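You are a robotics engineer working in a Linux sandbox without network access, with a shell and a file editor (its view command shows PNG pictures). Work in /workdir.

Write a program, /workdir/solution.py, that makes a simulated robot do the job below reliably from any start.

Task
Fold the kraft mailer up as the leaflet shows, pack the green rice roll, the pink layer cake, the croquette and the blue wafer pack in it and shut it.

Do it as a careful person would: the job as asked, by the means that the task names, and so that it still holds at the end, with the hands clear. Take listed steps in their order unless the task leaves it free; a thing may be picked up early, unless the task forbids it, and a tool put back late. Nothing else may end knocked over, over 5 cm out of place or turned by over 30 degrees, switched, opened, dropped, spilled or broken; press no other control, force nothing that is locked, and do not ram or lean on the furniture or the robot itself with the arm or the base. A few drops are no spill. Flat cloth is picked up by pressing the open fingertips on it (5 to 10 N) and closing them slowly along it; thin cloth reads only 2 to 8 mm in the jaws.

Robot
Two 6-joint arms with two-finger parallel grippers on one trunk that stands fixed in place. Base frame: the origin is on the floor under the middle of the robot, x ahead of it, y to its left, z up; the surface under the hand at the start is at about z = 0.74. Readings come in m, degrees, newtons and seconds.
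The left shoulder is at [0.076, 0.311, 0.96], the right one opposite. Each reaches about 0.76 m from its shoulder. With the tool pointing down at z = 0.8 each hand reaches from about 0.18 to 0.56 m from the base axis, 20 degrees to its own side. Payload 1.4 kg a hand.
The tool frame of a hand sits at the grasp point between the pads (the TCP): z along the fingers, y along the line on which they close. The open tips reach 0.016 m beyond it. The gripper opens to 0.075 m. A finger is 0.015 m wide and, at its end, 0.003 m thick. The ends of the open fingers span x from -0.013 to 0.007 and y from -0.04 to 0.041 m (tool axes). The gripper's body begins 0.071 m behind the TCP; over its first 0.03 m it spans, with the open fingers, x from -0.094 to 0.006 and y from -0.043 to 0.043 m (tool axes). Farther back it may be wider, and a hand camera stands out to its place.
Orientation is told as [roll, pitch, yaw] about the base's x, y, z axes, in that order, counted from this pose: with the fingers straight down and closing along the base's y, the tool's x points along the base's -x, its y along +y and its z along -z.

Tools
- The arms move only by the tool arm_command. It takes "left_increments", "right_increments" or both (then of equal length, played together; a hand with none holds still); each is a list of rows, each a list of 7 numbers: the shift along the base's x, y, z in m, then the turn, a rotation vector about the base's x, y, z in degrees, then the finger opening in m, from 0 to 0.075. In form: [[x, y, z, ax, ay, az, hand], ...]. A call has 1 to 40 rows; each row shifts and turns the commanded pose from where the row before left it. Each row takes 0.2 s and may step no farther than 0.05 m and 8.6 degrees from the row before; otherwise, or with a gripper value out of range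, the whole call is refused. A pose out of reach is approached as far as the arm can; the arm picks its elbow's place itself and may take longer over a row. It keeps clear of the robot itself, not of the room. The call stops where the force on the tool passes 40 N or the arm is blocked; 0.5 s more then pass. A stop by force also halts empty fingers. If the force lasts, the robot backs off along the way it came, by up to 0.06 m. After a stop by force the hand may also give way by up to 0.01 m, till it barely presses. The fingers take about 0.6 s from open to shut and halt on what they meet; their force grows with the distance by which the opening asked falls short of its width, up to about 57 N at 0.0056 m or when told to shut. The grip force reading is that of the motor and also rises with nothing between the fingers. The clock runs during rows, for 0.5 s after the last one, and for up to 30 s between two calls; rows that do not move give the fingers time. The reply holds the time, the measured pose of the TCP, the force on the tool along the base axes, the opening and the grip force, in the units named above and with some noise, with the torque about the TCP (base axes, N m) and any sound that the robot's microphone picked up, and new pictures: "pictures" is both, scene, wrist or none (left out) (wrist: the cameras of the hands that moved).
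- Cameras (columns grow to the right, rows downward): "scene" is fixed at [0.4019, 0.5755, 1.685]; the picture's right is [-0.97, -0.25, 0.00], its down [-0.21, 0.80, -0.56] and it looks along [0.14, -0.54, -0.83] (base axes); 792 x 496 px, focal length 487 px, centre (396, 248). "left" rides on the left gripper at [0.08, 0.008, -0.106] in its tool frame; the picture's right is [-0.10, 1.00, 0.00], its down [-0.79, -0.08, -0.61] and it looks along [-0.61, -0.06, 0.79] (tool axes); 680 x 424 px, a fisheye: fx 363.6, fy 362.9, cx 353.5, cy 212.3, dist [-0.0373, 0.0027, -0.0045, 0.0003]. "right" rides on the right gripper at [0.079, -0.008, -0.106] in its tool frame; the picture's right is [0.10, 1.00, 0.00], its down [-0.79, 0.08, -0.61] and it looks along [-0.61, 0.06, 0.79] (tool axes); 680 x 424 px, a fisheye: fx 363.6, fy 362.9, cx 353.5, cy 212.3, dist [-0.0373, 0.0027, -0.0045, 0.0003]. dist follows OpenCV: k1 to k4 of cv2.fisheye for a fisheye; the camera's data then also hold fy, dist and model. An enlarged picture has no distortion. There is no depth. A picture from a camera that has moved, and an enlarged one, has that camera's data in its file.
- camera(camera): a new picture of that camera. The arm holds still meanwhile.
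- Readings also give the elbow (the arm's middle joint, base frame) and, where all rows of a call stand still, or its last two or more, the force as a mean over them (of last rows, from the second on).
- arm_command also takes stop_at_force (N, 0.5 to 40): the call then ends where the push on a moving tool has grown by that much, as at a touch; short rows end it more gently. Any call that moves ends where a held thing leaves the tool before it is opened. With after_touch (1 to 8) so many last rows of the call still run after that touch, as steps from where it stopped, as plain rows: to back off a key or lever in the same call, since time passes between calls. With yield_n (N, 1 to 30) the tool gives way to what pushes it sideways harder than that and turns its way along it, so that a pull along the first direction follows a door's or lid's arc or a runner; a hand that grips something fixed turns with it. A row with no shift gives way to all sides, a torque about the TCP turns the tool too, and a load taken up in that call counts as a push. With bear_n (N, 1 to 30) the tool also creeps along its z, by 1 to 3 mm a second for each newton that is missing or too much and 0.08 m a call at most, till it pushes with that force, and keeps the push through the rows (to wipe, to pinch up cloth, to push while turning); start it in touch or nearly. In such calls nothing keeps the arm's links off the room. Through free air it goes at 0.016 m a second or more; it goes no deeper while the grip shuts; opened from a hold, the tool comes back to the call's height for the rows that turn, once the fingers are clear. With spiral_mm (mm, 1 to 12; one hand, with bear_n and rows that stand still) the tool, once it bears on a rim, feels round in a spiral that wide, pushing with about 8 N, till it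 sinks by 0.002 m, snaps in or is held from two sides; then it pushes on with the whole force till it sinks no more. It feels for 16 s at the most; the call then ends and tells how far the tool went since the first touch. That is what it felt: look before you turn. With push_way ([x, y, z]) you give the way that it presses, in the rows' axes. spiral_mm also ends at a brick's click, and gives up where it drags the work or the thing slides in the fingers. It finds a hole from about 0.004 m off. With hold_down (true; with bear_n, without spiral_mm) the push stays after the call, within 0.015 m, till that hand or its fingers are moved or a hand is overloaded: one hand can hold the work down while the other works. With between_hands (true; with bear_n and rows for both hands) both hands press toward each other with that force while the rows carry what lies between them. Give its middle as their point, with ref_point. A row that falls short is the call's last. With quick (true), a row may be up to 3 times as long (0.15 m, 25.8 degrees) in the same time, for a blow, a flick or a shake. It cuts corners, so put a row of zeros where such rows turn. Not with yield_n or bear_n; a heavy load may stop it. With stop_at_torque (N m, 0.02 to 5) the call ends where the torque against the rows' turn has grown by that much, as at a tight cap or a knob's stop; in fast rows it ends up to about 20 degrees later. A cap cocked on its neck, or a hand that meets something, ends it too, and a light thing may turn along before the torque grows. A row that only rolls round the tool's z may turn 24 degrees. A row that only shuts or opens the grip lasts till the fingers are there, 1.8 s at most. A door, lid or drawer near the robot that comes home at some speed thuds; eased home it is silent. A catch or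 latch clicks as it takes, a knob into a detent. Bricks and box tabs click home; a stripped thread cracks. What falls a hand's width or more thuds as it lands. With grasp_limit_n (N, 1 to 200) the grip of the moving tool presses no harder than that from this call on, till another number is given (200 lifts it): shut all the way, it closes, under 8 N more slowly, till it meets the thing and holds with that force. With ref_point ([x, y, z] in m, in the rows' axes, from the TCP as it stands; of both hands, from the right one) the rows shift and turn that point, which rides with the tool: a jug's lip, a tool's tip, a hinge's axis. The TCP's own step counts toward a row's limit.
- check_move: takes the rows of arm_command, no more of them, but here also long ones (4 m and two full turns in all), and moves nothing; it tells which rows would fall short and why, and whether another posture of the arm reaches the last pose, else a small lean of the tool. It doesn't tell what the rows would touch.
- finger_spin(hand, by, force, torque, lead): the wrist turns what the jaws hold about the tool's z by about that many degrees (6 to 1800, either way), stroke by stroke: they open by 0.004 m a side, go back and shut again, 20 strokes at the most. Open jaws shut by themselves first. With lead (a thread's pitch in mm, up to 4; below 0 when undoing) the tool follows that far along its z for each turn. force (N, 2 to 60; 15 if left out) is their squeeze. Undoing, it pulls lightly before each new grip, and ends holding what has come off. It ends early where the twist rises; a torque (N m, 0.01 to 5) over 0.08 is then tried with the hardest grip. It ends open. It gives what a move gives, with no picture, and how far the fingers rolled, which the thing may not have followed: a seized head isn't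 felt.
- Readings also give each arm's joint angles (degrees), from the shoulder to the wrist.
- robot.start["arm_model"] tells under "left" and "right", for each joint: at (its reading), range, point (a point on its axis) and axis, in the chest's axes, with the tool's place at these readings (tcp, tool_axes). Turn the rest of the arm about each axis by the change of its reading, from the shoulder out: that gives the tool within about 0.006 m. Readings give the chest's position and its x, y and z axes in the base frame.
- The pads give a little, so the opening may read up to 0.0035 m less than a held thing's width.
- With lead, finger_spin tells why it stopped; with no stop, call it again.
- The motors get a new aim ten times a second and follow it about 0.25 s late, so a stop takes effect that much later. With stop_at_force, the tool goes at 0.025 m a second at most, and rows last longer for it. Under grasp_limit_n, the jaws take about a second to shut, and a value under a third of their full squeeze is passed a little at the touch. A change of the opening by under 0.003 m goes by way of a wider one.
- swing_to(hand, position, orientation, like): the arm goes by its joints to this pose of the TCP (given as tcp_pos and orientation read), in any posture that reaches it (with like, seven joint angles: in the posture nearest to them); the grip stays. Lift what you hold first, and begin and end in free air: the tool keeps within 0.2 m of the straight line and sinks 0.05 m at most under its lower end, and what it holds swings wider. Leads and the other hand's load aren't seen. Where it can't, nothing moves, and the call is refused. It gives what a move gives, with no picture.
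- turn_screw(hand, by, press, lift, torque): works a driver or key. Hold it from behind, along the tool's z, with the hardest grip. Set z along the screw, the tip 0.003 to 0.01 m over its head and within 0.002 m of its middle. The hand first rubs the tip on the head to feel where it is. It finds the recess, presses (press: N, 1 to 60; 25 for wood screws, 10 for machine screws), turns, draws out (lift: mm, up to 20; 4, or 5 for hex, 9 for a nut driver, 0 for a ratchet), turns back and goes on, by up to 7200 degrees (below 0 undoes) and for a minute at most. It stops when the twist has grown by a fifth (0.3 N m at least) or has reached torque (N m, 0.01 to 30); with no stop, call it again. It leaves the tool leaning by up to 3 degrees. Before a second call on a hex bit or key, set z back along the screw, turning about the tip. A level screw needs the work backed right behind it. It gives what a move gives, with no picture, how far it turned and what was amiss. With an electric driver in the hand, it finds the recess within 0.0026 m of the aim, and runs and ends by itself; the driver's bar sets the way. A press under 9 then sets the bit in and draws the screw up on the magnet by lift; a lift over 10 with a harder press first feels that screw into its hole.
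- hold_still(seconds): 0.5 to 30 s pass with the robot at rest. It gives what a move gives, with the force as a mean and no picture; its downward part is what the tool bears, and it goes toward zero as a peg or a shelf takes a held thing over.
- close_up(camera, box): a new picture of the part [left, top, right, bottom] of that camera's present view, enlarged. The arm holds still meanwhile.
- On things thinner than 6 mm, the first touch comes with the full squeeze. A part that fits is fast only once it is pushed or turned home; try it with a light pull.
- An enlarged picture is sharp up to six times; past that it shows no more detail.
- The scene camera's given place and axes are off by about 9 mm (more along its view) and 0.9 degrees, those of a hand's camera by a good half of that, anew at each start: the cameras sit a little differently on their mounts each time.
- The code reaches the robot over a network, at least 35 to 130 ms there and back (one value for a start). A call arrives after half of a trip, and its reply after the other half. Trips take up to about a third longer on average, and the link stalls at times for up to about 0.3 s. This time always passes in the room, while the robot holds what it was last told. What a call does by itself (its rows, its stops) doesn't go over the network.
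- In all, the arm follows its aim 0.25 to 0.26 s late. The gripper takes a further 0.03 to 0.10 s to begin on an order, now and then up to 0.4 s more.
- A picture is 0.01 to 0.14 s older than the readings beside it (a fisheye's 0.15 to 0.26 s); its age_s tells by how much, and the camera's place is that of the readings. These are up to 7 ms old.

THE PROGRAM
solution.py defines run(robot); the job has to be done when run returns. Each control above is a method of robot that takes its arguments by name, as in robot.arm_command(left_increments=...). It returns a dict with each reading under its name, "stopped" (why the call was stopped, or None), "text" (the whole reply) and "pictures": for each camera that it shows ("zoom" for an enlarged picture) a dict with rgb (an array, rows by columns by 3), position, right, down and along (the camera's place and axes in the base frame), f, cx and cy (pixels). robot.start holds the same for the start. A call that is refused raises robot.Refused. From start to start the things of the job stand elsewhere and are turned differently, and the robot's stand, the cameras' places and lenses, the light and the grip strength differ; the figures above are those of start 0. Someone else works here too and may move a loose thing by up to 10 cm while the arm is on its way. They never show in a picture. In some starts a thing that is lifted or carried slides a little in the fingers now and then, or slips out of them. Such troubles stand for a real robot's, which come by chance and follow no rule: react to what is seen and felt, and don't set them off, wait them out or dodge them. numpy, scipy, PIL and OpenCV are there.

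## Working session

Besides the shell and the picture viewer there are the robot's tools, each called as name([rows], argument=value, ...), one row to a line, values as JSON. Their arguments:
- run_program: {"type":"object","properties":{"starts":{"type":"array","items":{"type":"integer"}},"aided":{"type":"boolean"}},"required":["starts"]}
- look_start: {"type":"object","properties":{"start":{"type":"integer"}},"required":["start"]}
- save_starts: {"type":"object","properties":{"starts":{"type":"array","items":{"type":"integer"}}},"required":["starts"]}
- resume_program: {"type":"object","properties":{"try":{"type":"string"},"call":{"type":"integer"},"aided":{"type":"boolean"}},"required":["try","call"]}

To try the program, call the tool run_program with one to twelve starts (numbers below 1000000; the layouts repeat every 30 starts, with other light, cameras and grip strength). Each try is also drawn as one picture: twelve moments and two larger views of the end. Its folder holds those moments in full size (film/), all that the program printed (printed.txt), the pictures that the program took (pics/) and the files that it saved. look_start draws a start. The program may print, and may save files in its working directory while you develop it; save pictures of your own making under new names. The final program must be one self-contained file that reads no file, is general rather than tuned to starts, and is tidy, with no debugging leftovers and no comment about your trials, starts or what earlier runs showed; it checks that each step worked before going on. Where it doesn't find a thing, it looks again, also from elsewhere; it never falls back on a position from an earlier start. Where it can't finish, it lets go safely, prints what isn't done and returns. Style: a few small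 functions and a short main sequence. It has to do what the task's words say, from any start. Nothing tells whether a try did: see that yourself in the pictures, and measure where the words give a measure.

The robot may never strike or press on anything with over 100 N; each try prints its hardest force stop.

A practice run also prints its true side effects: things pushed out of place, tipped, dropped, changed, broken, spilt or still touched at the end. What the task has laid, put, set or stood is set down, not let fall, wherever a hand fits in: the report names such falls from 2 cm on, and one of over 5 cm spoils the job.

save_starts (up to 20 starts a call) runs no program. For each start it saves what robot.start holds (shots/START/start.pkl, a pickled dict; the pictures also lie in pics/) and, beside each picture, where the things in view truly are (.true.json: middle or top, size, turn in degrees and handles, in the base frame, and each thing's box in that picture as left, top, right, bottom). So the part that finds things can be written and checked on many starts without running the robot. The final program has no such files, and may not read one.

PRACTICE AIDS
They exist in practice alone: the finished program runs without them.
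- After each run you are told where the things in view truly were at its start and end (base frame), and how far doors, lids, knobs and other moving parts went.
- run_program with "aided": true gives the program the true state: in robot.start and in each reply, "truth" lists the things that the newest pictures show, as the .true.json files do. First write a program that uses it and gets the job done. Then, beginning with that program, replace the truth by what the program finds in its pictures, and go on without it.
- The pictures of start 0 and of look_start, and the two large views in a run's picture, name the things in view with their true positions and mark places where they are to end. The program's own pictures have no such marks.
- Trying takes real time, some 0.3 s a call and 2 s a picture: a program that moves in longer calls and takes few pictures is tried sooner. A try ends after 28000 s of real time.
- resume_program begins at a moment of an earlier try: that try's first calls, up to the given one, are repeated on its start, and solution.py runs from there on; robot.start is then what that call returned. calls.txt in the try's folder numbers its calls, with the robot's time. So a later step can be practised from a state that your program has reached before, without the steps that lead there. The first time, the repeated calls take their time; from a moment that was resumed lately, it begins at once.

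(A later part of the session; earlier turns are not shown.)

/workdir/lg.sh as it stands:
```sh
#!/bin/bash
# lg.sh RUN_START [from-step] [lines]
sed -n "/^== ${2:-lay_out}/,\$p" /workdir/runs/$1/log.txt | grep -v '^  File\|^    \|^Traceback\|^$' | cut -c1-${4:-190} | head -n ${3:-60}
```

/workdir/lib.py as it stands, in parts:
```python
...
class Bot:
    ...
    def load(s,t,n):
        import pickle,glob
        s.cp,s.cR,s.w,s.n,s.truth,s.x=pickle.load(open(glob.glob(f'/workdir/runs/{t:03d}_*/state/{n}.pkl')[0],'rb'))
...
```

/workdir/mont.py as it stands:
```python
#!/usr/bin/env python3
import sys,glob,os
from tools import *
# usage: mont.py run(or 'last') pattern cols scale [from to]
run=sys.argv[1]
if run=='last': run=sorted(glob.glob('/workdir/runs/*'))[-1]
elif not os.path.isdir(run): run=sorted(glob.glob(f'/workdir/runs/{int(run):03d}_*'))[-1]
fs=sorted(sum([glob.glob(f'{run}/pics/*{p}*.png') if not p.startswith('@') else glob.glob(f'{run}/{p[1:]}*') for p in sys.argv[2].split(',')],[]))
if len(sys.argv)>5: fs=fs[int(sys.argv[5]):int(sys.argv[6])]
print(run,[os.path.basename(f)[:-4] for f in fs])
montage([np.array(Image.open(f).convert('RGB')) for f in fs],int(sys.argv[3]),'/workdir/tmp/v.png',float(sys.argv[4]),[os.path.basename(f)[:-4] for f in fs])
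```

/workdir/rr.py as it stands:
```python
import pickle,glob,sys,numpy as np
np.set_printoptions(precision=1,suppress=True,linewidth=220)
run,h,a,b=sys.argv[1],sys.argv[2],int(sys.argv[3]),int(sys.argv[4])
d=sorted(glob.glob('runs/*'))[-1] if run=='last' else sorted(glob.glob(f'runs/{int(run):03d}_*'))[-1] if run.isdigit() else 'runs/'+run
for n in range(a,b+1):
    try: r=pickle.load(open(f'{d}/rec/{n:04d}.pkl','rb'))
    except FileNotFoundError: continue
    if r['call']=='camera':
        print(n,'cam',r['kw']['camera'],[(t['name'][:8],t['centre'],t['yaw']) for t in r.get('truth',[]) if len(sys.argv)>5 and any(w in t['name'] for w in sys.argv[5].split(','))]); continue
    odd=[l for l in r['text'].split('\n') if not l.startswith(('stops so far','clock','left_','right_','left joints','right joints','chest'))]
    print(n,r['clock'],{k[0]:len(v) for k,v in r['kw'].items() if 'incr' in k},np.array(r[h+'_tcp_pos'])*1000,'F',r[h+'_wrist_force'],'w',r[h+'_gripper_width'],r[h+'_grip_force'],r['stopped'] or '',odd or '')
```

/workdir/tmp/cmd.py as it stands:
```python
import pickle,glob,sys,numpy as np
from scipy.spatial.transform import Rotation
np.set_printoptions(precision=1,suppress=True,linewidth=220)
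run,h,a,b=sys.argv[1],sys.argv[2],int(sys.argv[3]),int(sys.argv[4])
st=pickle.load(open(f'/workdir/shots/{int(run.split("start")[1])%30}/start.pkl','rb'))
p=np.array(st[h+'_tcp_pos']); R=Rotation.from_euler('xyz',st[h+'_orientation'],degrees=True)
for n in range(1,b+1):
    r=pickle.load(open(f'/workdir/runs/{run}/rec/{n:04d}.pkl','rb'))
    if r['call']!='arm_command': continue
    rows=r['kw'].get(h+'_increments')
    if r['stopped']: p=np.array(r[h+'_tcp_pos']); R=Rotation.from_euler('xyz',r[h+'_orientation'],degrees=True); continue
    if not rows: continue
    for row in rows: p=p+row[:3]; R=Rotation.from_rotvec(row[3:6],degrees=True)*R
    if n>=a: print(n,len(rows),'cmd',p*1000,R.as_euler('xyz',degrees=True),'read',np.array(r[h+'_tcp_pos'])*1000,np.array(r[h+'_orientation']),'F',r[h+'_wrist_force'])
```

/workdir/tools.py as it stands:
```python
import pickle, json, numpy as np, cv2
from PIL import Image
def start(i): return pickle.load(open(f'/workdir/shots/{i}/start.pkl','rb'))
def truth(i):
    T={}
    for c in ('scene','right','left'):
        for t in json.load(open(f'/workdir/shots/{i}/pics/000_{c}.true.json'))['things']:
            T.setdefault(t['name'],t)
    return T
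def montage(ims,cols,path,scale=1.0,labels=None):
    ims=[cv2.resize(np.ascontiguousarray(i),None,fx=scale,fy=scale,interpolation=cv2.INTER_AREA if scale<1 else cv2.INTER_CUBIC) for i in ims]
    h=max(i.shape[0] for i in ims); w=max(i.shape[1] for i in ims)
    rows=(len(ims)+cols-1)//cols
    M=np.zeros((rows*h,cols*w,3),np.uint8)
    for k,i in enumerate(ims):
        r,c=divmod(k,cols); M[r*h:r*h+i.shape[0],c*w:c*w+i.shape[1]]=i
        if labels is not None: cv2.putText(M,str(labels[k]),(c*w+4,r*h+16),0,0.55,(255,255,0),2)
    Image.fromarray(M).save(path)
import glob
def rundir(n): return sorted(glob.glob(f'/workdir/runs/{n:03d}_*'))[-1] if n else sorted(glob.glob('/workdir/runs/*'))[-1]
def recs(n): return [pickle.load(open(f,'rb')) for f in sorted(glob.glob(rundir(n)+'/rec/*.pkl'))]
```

```bash
cd /workdir; python rr.py 080_start3 left 224 246; ./lg.sh 080_start3 pack 60 200 | tail -n +16; python mont.py runs/080_start3 @ov/0227,@ov/0231,@ov/0244 3 0.9
```

```text
224 429.8 {'l': 5} [411.2 390.8 818.3] F [4.8, 1.7, -2.7] w 0.0315 15.0  
225 432.2 {'l': 9} [420.8 174.1 854. ] F [-5.9, 3.6, -0.8] w 0.0315 15.3  
226 434.1 {'l': 6} [416.2  17.9 856.2] F [-8.4, 7.5, -1.8] w 0.0315 15.4  
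227 cam left []
228 435.2 {'l': 1} [414.6  11.9 845.6] F [9.3, -7.2, -0.2] w 0.0315 15.5  
229 436.9 {'l': 5} [432.4  -5.1 831.2] F [1.5, -0.3, 5.8] w 0.0315 15.3  ['the left forearm leant on something, up to 7 N']
230 437.9 {'l': 2} [420.   17.2 866.4] F [-7.4, 5.4, -2.2] w 0.0315 15.3  ['the left forearm leant on something, up to 6 N']
231 cam left []
232 439.2 {'l': 1} [419.1   7.3 842.1] F [-1.1, 1.8, 2.7] w 0.0315 15.0  
233 440.8 {'l': 5} [437.5  -9.1 829.2] F [3.0, -2.2, 4.8] w 0.0315 15.3  ['the left forearm leant on something, up to 8 N']
234 441.9 {'l': 2} [418.5  19.7 860.3] F [-8.9, 7.1, -1.2] w 0.0315 15.3  ['the left forearm leant on something, up to 7 N']
235 cam left []
236 443.2 {'l': 1} [414.2  12.4 843. ] F [-4.2, 4.9, -0.3] w 0.0315 15.5  
237 444.8 {'l': 5} [411.9  11.8 805.6] F [1.3, -0.7, 1.2] w 0.0315 15.4  
238 446.3 {'l': 4} [410.9  11.8 779.6] F [1.2, 0.0, 0.4] w 0.0315 15.8  
239 447.1 {'l': 1} [412.   13.7 778.3] F [2.5, -3.0, -0.6] w 0.0315 14.9  
240 448.4 {'l': 3} [412.9  12.4 766.9] F [-4.0, 3.6, 0.9] w 0.0315 15.3  
241 449.9 {'l': 4} [413.3  11.9 765.8] F [-1.2, 0.7, 0.7] w 0.0394 0.1  
242 450.9 {'l': 2} [415.7  18.  808.2] F [5.8, -4.9, -1.5] w 0.0394 0.0  
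243 452.0 {'l': 2} [421.   20.2 865.5] F [-6.5, 5.8, -0.1] w 0.0394 0.0  
244 cam left []
245 453.1 {'l': 1} [421.6  18.  893.2] F [-8.8, 8.4, -2.6] w 0.0394 0.1  
246 454.9 {'l': 6} [365.4 225.6 969.9] F [5.0, -1.7, 2.9] w 0.0748 0.2  
  ! 233  the left forearm leant on something, up to 8 N
  ! 234  the left forearm leant on something, up to 7 N
235 l106 1.00 E(435,-7,-88) T-E(7,-6,-2)
held pink layer cake 0.0315 (array([ 2.2, -0.7,  6.5]), 87, np.float64(0.85))
244 l118 1.00 E(442,-11,-82) T-E(8,-7,-1)
packed pink layer cake (array([-36. , -21.9,  12. ]), -82, np.float64(0.93))
pick croquette 0.06 (array([ 428.7, -303.9,  753.5]), -43, np.float64(0.96)) [0.427, -0.31, 0.754] 136.0
pick croquette 0.026 (array([ 429.5, -305.7,  753.5]), -43, np.float64(0.96)) [0.427, -0.31, 0.754] 136.0
258 r32 0.99 E(448,-10,-83) T-E(2,-8,-0)
held croquette 0.0267 (array([-1.5,  0.5,  6.5]), -82, np.float64(0.9))
  ! 260  the right forearm leant on something, up to 6 N
  ! 261  the right forearm leant on something, up to 6 N
262 r33 1.00 E(450,-17,-85) T-E(2,-12,-1)
held croquette 0.0267 (array([-1.2,  0.7,  6.5]), -83, np.float64(0.88))
271 r15 0.97 E(450,-24,-86) T-E(7,-11,-7)
packed croquette (array([  7.1, -20.4,  12. ]), -88, np.float64(0.9))
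pick blue wafer pack 0.06 (array([ 375. , -362.1,  753.5]), -34, np.float64(0.88)) [0.375, -0.37, 0.753] 145.0
pick blue wafer pack 0.026 (array([ 375.1, -361.2,  753.5]), -33, np.float64(0.87)) [0.375, -0.37, 0.753] 145.0
285 r90 0.96 E(455,-31,-92) T-E(2,-4,-1)
held blue wafer pack 0.0318 (array([-2.5, -2.6,  6.5]), 90, np.float64(0.88))
294 r115 0.98 E(455,-30,-91) T-E(2,-5,-2)
packed blue wafer pack (array([24.7, 34.6, 12. ]), 87, np.float64(0.87))
== right_wing 296
298 l152 r151 0.67 E(455,-26,-91) T-E(2,-9,-2)
302 r154 0.85 E(454,-26,-92) T-E(3,-9,-1)
  MISS 302 right 0.003 [-2. 44. 58. 88. 65. -9.]
== left_wing 307
308 l97 0.15 E(455,-26,-91) T-E(1,1,-4) wR 172/172
311 peek E(455,-26,-91) T-E(1,1,-4) wL 118/102 | tip [-78.  27. 140.] aim [-80.  26. 137.] F [-3. -0.  1.]
== tuck_in 313
316 l227 r115 0.97 E(458,-20,-94) T-E(3,-5,-1) tilt2 lid 44/46 wL 88/88
330 peek E(458,-20,-94) T-E(1,-5,-1) tilt1 tuck 121/114 | tip [ -9. -34. 113.] aim [ -5. -34. 113.] F [-2. -5.  1.] [ 0.  -0.6  4. ]
332 peek E(458,-20,-94) T-E(-0,-6,-1) tilt1 lid 50/52 tuck 124/113 | tip [-11. -36. 105.] aim [ -5. -39. 103.] F [3. 2. 2.] [ 0.  -0.2  3.5]
334 peek E(458,-20,-94) T-E(-0,-5,-1) tilt1 lid 57/58 tuck 124/111 | tip [-10. -41.  94.] aim [ -5. -44.  93.] F [1. 0. 1.] [0.  0.2 3. ]
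336 peek E(458,-20,-94) T-E(-1,-5,-1) tilt1 lid 63/64 tuck 122/108 | tip [-10. -47.  80.] aim [ -5. -49.  82.] F [ 0. -0.  1.] [ 0.  -0.1  2.5]
338 peek E(458,-20,-94) T-E(-2,-5,-1) tilt1 lid 70/72 tuck 116/103 | tip [ -9. -53.  67.] aim [ -5. -53.  67.] F [2. 1. 1.] [ 0.  -0.2  2.3]
== shut_lid 339
341 l126 1.00 E(455,-20,-93) T-E(1,-6,-2) tilt1 tuck 101/102
344 peek E(455,-20,-93) T-E(1,-6,-1) wR 130/172 | tip [-16. -12.  88.] aim [-15. -10.  91.] F [1. 2. 2.]
347 r160 0.90 E(454,-19,-93) T-E(2,-7,-1) wR 103/100
351 peek E(454,-19,-93) T-E(2,-7,-1) lid 94/90 tuck 85/88 | tip [-15. -18.  58.] aim [-15. -15.  67.] F [-2. -3.  5.]
356 l171 r201 s256 0.73 E(454,-17,-93)
== end 356
runs/080_start3 ['0227_left', '0231_left', '0244_left']
```

View /workdir/tmp/v.png

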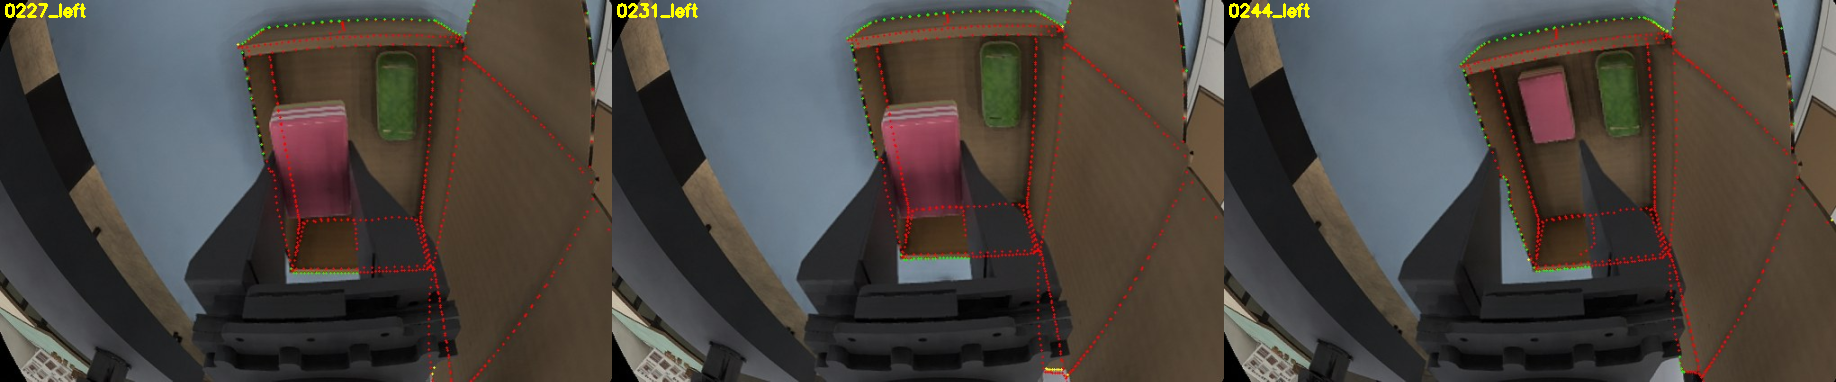

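```bash
cd /workdir; ./lg.sh 080_start23 pack 80 200 | tail -n +17; python rr.py 080_start23 right 228 300 | cut -c1-110 | head -80
```

```text
packed pink layer cake (array([-38. , -22.2,  12. ]), -82, np.float64(0.93))
pick croquette 0.06 (array([ 643.8, -484. ,  753.5]), -72, np.float64(0.97)) [0.631, -0.482, 0.754] -72.0
pick croquette 0.06 (array([ 645.2, -484.9,  753.5]), -72, np.float64(0.97)) [0.631, -0.482, 0.754] -72.0
  MISS 258 right 0.004 [-12.  36.  58.  88.  89. -18.]
RETRY pack the right hand cannot reach where it is needed
267 l188 r215 s125 0.77 E(453,1,-84) T-E(-9,-5,-1)
pick croquette 0.06 (array([ 641.9, -479.2,  753.5]), -72, np.float64(0.9)) [0.631, -0.482, 0.754] -72.0
pick croquette 0.026 (array([ 632.7, -469. ,  753.5]), -72, np.float64(0.78)) [0.631, -0.482, 0.754] -72.0
pick croquette 0.06 (array([ 643.9, -483.4,  753.5]), -72, np.float64(0.98)) [0.631, -0.482, 0.754] -72.0
pick croquette 0.06 (array([ 643.2, -484.7,  753.5]), -72, np.float64(0.96)) [0.631, -0.482, 0.754] -72.0
pick croquette 0.026 (array([ 641.5, -481.2,  753.5]), -72, np.float64(0.96)) [0.631, -0.482, 0.754] -72.0
286 r110 1.00 E(450,1,-84) T-E(-6,-5,-1)
packed croquette None
pick croquette 0.06 (array([ 635. , -474.1,  753.5]), -63, np.float64(0.94)) [0.621, -0.474, 0.754] -63.0
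pick croquette 0.026 (array([ 623.7, -465.9,  753.5]), -64, np.float64(0.81)) [0.621, -0.474, 0.754] -63.0
pick croquette 0.06 (array([ 630.3, -471.4,  753.5]), -63, np.float64(0.94)) [0.621, -0.474, 0.754] -63.0
pick croquette 0.026 (array([ 616.6, -459.3,  753.5]), -63, np.float64(0.71)) [0.621, -0.474, 0.754] -63.0
pick croquette 0.06 (array([ 627.9, -469. ,  753.5]), -63, np.float64(0.9)) [0.621, -0.474, 0.754] -63.0
pick croquette 0.06 (array([ 637.2, -477.3,  753.5]), -63, np.float64(0.97)) [0.621, -0.474, 0.754] -63.0
RETRY pack the right hand cannot reach where it is needed
326 l191 r213 s126 0.77 E(454,2,-84) T-E(-10,-6,-1)
pick croquette 0.06 (array([ 633. , -472.5,  753.5]), -63, np.float64(0.94)) [0.621, -0.474, 0.754] -63.0
pick croquette 0.026 (array([ 626.3, -466.7,  753.5]), -64, np.float64(0.85)) [0.621, -0.474, 0.754] -63.0
337 r115 1.00 E(450,-0,-84) T-E(-6,-4,-1)
packed croquette None
pick croquette 0.06 (array([ 629.8, -473.4,  753.5]), -57, np.float64(0.94)) [0.618, -0.475, 0.754] -57.0
pick croquette 0.026 (array([ 614.8, -465.2,  753.5]), -57, np.float64(0.76)) [0.618, -0.475, 0.754] -57.0
pick croquette 0.06 (array([ 624.4, -469.7,  753.5]), -56, np.float64(0.89)) [0.618, -0.475, 0.754] -57.0
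pick croquette 0.06 (array([ 633.9, -476.3,  753.5]), -57, np.float64(0.98)) [0.618, -0.475, 0.754] -57.0
pick croquette 0.06 (array([ 626.6, -472.9,  753.5]), -57, np.float64(0.91)) [0.618, -0.475, 0.754] -57.0
pick croquette 0.026 (array([ 619.8, -466.3,  753.5]), -57, np.float64(0.82)) [0.618, -0.475, 0.754] -57.0
  MISS 368 right 0.069 [-11.  53.  32.  88.  89. -24.]
RETRY pack the right hand cannot reach where it is needed
377 l190 r215 s129 0.76 E(453,2,-84) T-E(-9,-6,-1)
FAILED the right hand cannot reach where it is needed
228 415.9 {'l': 1} [ 348.  -253.7  966.8] F [-0.4, -0.5, -0.3] w 0.0749 0.1  
229 417.7 {'l': 6} [ 348.  -253.7  966.8] F [-1.0, -0.6, 0.0] w 0.0749 0.0  
230 420.9 {'r': 13} [ 367.3 -377.3  997.2] F [-4.5, 1.9, -3.9] w 0.0002 41.8  
231 cam right []
232 421.9 {'r': 1} [ 366.9 -378.2  997.2] F [-3.1, 1.5, -2.3] w 0.0002 42.4  
233 424.9 {'r': 12} [ 350.2 -250.2  964.6] F [3.1, 0.3, 1.1] w 0.0751 0.2  
234 427.9 {'r': 12} [ 368.8 -377.2  996.2] F [-7.1, 1.5, -3.7] w 0.0 44.3  
235 cam right []
236 cam scene []
237 429.0 {'r': 1} [ 368.8 -378.1  996.1] F [-2.3, 0.5, -1.3] w 0.0 44.0  
238 432.0 {'r': 12} [ 350.9 -249.4  965.8] F [-1.9, -0.6, -1.0] w 0.0749 0.0  
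239 435.0 {'r': 12} [ 367.8 -377.3  995.8] F [-4.0, 1.9, -2.6] w 0.0 43.5  
240 cam right []
241 438.0 {'r': 10} [ 665.7 -492.5  811.1] F [-12.8, 3.4, 1.8] w 0.0 43.8  
242 cam right []
243 438.9 {'r': 1} [ 666.1 -478.   783.7] F [1.3, 0.5, 1.5] w 0.0 43.6  
244 440.1 {'r': 3} [ 669.7 -476.9  773.6] F [-5.5, 0.4, 2.7] w 0.0 43.7  
245 441.9 {'r': 6} [ 624.4 -463.9  772.2] F [6.1, -1.9, 1.8] w 0.0 43.5  
246 443.1 {'r': 3} [ 624.7 -463.7  832.8] F [-6.0, 1.1, -0.3] w 0.0 43.7  
247 445.6 {'r': 10} [ 367.6 -379.9  998. ] F [-2.7, 1.1, -3.1] w 0.0 43.9  
248 cam right []
249 448.6 {'r': 10} [ 621.  -466.   819.9] F [-11.7, 3.7, -0.3] w 0.0571 0.0  
250 cam right []
251 449.5 {'r': 1} [ 621.9 -466.1  820.6] F [-5.5, 1.4, 0.2] w 0.0571 0.1  
252 450.5 {'r': 1} [ 625.7 -478.   816. ] F [-14.3, 4.5, -0.6] w 0.0571 0.1  
253 cam right []
254 451.7 {'r': 2} [ 623.4 -478.7  860. ] F [-4.6, 0.8, -3.0] w 0.0571 0.0  
255 456.8 {'r': 22} [ 346.4 -251.5  964.6] F [2.8, 0.8, 2.0] w 0.075 0.0  
256 459.8 {'r': 12} [ 366.4 -377.1  996.3] F [-1.8, 1.6, -1.9] w 0.0001 43.8  
257 cam right []
258 cam scene []
259 461.4 {'l': 3} [ 366.4 -377.3  996.3] F [-2.1, 1.7, -1.0] w 0.0001 43.6  
260 462.2 {'l': 1} [ 366.4 -377.3  996.3] F [-3.3, 1.4, -1.3] w 0.0001 43.9  
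261 463.4 {'r': 3} [ 366.4 -376.4  993.4] F [2.3, -0.3, 1.9] w 0.024 0.1  
262 464.1 {'r': 1} [ 366.4 -376.4  993.4] F [2.9, -1.2, 1.9] w 0.024 0.0  
263 464.9 {'l': 1} [ 366.3 -376.4  993.4] F [2.0, -0.3, 0.5] w 0.024 0.0  
264 468.0 {'r': 12} [ 350.3 -249.   965.1] F [6.8, 0.4, 2.4] w 0.0751 0.1  
265 cam left []
266 cam right []
267 cam scene []
268 471.5 {'r': 12} [ 367.9 -378.9  995.9] F [-3.2, 1.0, -2.3] w 0.0 43.1  
269 cam right []
270 474.3 {'r': 10} [ 624.8 -469.2  815.8] F [-13.8, 2.6, -0.9] w 0.0566 0.0  
271 cam right []
272 475.2 {'r': 1} [ 624.9 -468.6  779.6] F [-0.1, 0.3, 1.8] w 0.0566 0.0  
273 cam right []
274 476.3 {'r': 2} [ 624.  -468.6  816.1] F [2.4, -0.6, -1.5] w 0.0566 0.1  
275 477.2 {'r': 1} [ 616.  -459.   814.5] F [9.1, -2.2, -0.4] w 0.0566 0.0  
276 cam right []
277 478.1 {'r': 1} [ 615.8 -458.9  814.1] F [4.3, -1.2, 0.4] w 0.0566 0.0  
278 478.9 {'r': 1} [ 624.4 -476.5  817.2] F [-11.2, 3.3, 0.4] w 0.0566 0.0  
279 cam right []
280 480.1 {'r': 1} [ 623.2 -478.4  778.2] F [-13.2, 4.0, 2.1] w 0.0566 0.0  
281 cam right []
282 481.6 {'r': 4} [ 623.7 -475.2  758. ] F [-0.1, -0.8, 2.4] w 0.0566 0.3  
283 487.6 {'r': 3} [ 622.7 -475.7  756.8] F [-0.6, 0.4, 2.0] w 0.0328 11.6  
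284 489.3 {'r': 5} [ 620.  -473.6  802. ] F [-11.3, 2.5, -0.4] w 0.0258 0.1  
285 494.5 {'r': 23} [ 442.1 -207.7  850.2] F [-3.7, -0.5, -0.8] w 0.0 27.3  
286 cam right []
287 495.5 {'r': 1} [ 445.6 -207.1  879.2] F [7.3, -0.1, 0.3] w 0.0 27.1  
288 496.9 {'r': 4} [ 347.8 -251.4  964.7] F [5.8, -0.1, 2.0] w 0.0748 0.1  
289 499.8 {'r': 12} [ 366.4 -378.2  999.1] F [0.9, -0.3, 1.2] w 0.0331 0.1  
290 cam right []
291 cam scene []
292 501.4 {'r': 1} [ 366.6 -379.   999.3] F [2.7, -1.3, 1.9] w 0.0078 0.1  
293 504.3 {'r': 12} [ 347.7 -251.4  966.1] F [2.6, 1.1, 1.8] w 0.0748 0.0  
294 508.3 {'r': 12} [ 366.3 -380.   999.5] F [1.8, 0.5, -1.7] w 0.018 0.1  
295 cam right []
296 cam scene []
297 511.3 {'r': 9} [ 616.6 -457.1  822.3] F [5.8, -1.6, 0.3] w 0.0568 0.1  
298 cam right []
299 512.3 {'r': 1} [ 616.3 -468.6  783.1] F [0.2, 0.0, 1.7] w 0.0568 0.0  
300 cam right []
```

```bash
cd /workdir; cat rp.py | head -20; python rp.py 080_start23 240,242,248,273,281,290 3 0.9; python - <<'E'
import json,glob,numpy as np
for k in range(30):
    T={}
    for f in glob.glob(f'shots/{k}/pics/*.true.json'):
        d=json.load(open(f)); d=d if isinstance(d,list) else d.get('things',d)
        for t in d: T[t['name']]=t
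    out=[]
    for n,s in (('green rice roll',1),('pink layer cake',1),('croquette',-1),('blue wafer pack',-1)):
        if n in T:
            c=np.array(T[n]['centre'][:2])-[0.076,0.311*s]; a=(T[n]['yaw']-np.degrees(np.arctan2(c[1],c[0]))+90)%180-90
            out.append('%s %.2f/%3.0f'%(n[:2],np.linalg.norm(c),a))
    print(k,*out)
E
```

```text
import sys,pickle,numpy as np
from tools import montage
run=sys.argv[1]; ims=[];names=[]
for n in sys.argv[2].split(','):
    r=pickle.load(open(f'/workdir/runs/{run}/rec/{int(n):04d}.pkl','rb'))
    for c,p in r['pictures'].items(): ims.append(p['rgb']); names.append(f'{n} {c}')
montage(ims,int(sys.argv[3]),'/workdir/tmp/v.png',float(sys.argv[4]),names)
0 gr 0.45/-76 pi 0.53/-86 cr 0.54/ 62 bl 0.47/ 67
1 gr 0.38/ 52 pi 0.33/ 34 cr 0.42/ 79 bl 0.50/ 89
2 gr 0.31/ 37 pi 0.36/ 39 cr 0.51/  6 bl 0.50/  6
3 gr 0.40/-42 pi 0.35/-41 cr 0.35/-45 bl 0.30/-24
4 gr 0.28/-28 pi 0.33/-49 cr 0.37/-36 bl 0.42/-36
5 gr 0.38/-63 pi 0.45/-76 cr 0.32/-70 bl 0.39/-65
6 gr 0.40/ 77 pi 0.47/ 71 cr 0.29/ 31 bl 0.34/ 51
7 gr 0.43/-79 pi 0.35/-86 cr 0.47/ 68 bl 0.39/ 73
8 gr 0.36/-15 pi 0.40/-35 cr 0.52/-79 bl 0.44/-67
9 gr 0.40/-11 pi 0.42/-30 cr 0.27/ 73 bl 0.35/ 85
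10 gr 0.39/ 23 pi 0.42/ 25 cr 0.39/-17 bl 0.41/-19
11 gr 0.44/-30 pi 0.41/-29 cr 0.22/-27 bl 0.26/-35
12 gr 0.32/-26 pi 0.37/-46 cr 0.51/-60 bl 0.44/-46
13 gr 0.37/ 63 pi 0.44/ 60 cr 0.35/-87 bl 0.43/-79
14 gr 0.24/ 39 pi 0.29/ 42 cr 0.34/-75 bl 0.42/-69
15 gr 0.38/ 83 pi 0.46/ 76 cr 0.34/-16 bl 0.33/  7
16 gr 0.59/ 57 pi 0.53/ 43 cr 0.46/ 38 bl 0.41/ 39
17 gr 0.58/ 42 pi 0.54/ 26 cr 0.46/ 24 bl 0.43/ 24
18 gr 0.38/-12 pi 0.36/ -9 cr 0.21/-65 bl 0.29/-63
19 gr 0.50/-69 pi 0.43/-75 cr 0.48/-39 bl 0.43/-21
20 gr 0.45/-32 pi 0.41/-32 cr 0.49/-21 bl 0.48/ -2
21 gr 0.48/-60 pi 0.41/-64 cr 0.62/-53 bl 0.57/-39
22 gr 0.52/ 67 pi 0.60/ 62 cr 0.46/-25 bl 0.43/ -6
23 gr 0.40/-36 pi 0.36/-35 cr 0.62/-55 bl 0.69/-50
24 gr 0.38/ 11 pi 0.38/-10 cr 0.44/ 50 bl 0.38/ 52
25 gr 0.46/-88 pi 0.38/ 82 cr 0.34/-88 bl 0.42/-80
26 gr 0.49/ -0 pi 0.50/-17 cr 0.57/-77 bl 0.49/-66
27 gr 0.43/ 73 pi 0.35/ 59 cr 0.39/-78 bl 0.47/-72
28 gr 0.41/ 67 pi 0.34/ 52 cr 0.39/ 15 bl 0.42/ 34
29 gr 0.34/-84 pi 0.26/ 88 cr 0.53/ 65 bl 0.60/ 77
```

View /workdir/tmp/v.png

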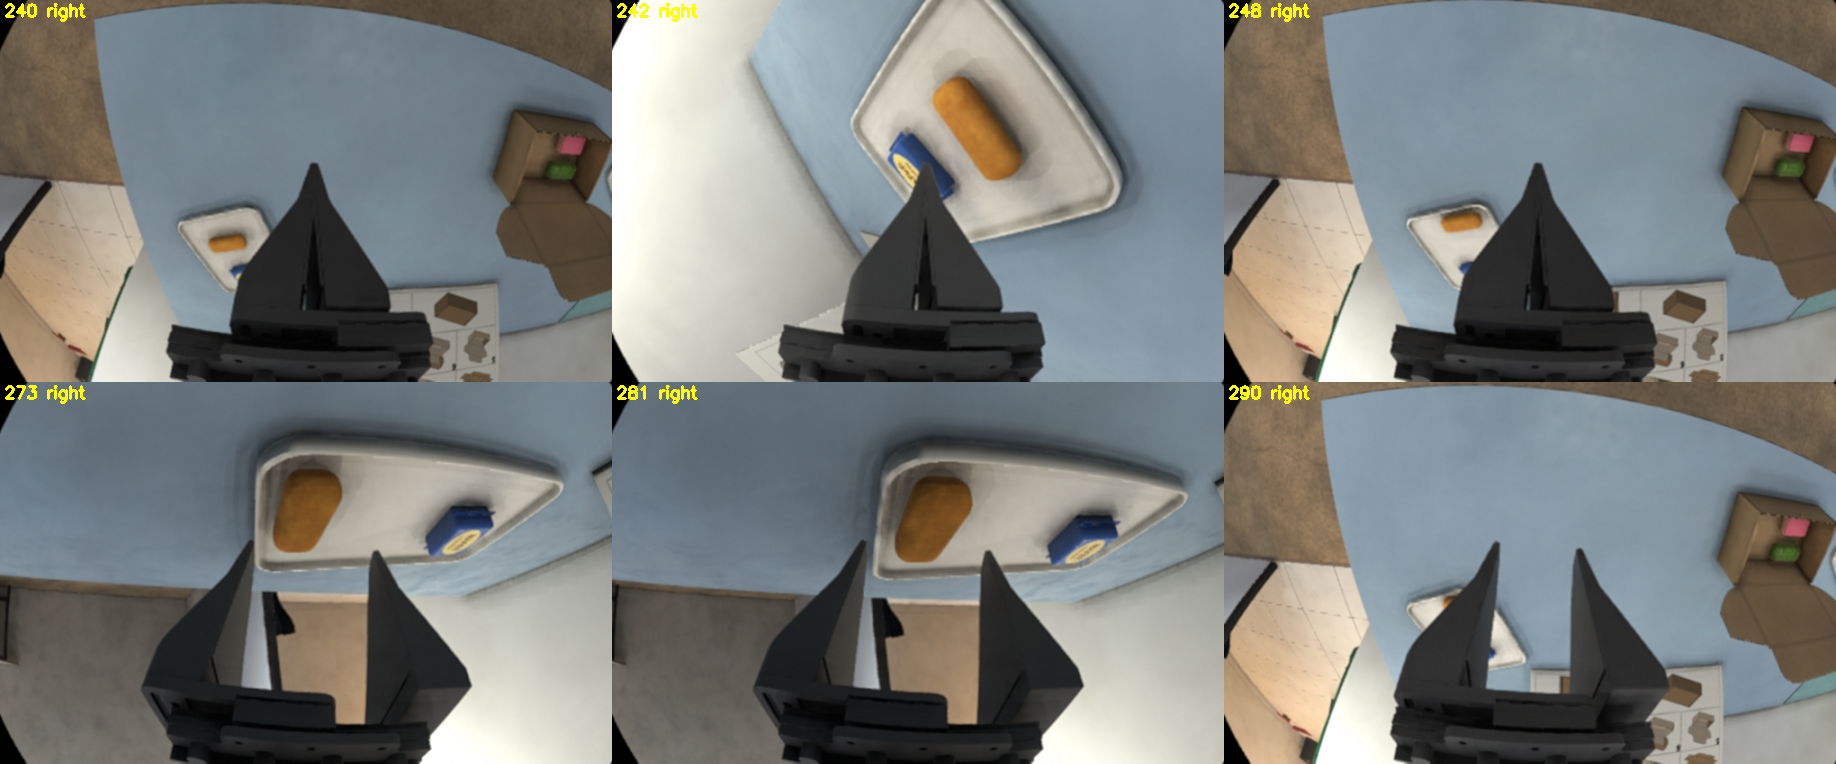

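```bash
cd /workdir; python rr.py 080_start0 right 149 156 | cut -c1-120; python tmp/cmd.py 080_start0 right 151 156; for s in 0 3 8 11 23 25; do echo; grep -B1 -A1 "== second_ears" runs/080_start$s/log.txt | cut -c1-150; done
```

```text
149 299.8 {'l': 4, 'r': 4} [ 357.1 -247.5  966.1] F [1.6, 1.0, 0.2] w 0.075 0.1  
150 cam left []
151 cam right []
152 301.9 {'r': 5} [366.7 -98.3 849.7] F [1.1, 0.2, 2.0] w 0.0398 0.2  
153 303.4 {'r': 4} [382.8 -61.6 815.9] F [-6.3, -6.1, 15.3] w 0.0396 0.0  
154 305.6 {'r': 5} [396.8 -52.9 817.7] F [-4.2, -4.5, 12.5] w 0.0006 56.8  
155 307.4 {'r': 6} [398.6 -54.3 817.4] F [-3.9, -2.3, 14.1] w 0.0006 56.7  
156 cam left []
152 5 cmd [372.3 -93.4 854.5] [ -2.1 -23.5  90.8] read [366.7 -98.3 849.7] [ -0.8 -22.4  90.4] F [1.1, 0.2, 2.0]
153 4 cmd [374.2 -65.3 790.4] [ -2.6 -23.   90.8] read [382.8 -61.6 815.9] [ -5.5 -24.5  91.5] F [-6.3, -6.1, 15.3]
154 5 cmd [374.2 -65.3 790.4] [ -2.6 -23.   90.8] read [396.8 -52.9 817.7] [ -8.5 -26.   92.9] F [-4.2, -4.5, 12.5]
155 6 cmd [374.1 -71.  786.1] [  0.4 -22.3  89.5] read [398.6 -54.3 817.4] [ -6.3 -26.   92.1] F [-3.9, -2.3, 14.1]

151 l151 r229 0.99 E(432,7,-90) T-E(6,-5,-1) feR 97/87
== second_ears 151
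156 l221 0.91>0.95 JUMP {'y': 8} E(454,28,-91) T-E(5,-3,-1) feR 97/87

137 l157 r204 0.99 E(419,39,-86) T-E(3,-6,-1) feR 97/89
== second_ears 137
142 l156 0.99 E(418,38,-86) T-E(2,-6,-1) feR 97/89 beR 101/88

124 l241 r192 0.99 E(412,-133,257) T-E(-1,-5,-1)
== second_ears 124
129 r183 0.99 E(415,-131,257) T-E(-4,-8,-1) beL 98/90

116 l181 r199 0.98 E(422,51,-86) T-E(3,1,1)
== second_ears 116
121 l161 0.98 E(423,49,-86) T-E(1,3,1) beR 101/88

124 l231 r210 1.00 E(431,-48,-94) T-E(-10,-5,-1)
== second_ears 124
129 r190 0.99 E(430,-47,-93) T-E(-10,-5,-1) feL 93/90 beL 101/90

116 l202 r147 0.98 E(399,-161,255) T-E(-1,-7,-2)
== second_ears 116
121 r141 0.97 E(400,-159,255) T-E(-3,-10,-2) beL 100/89
```

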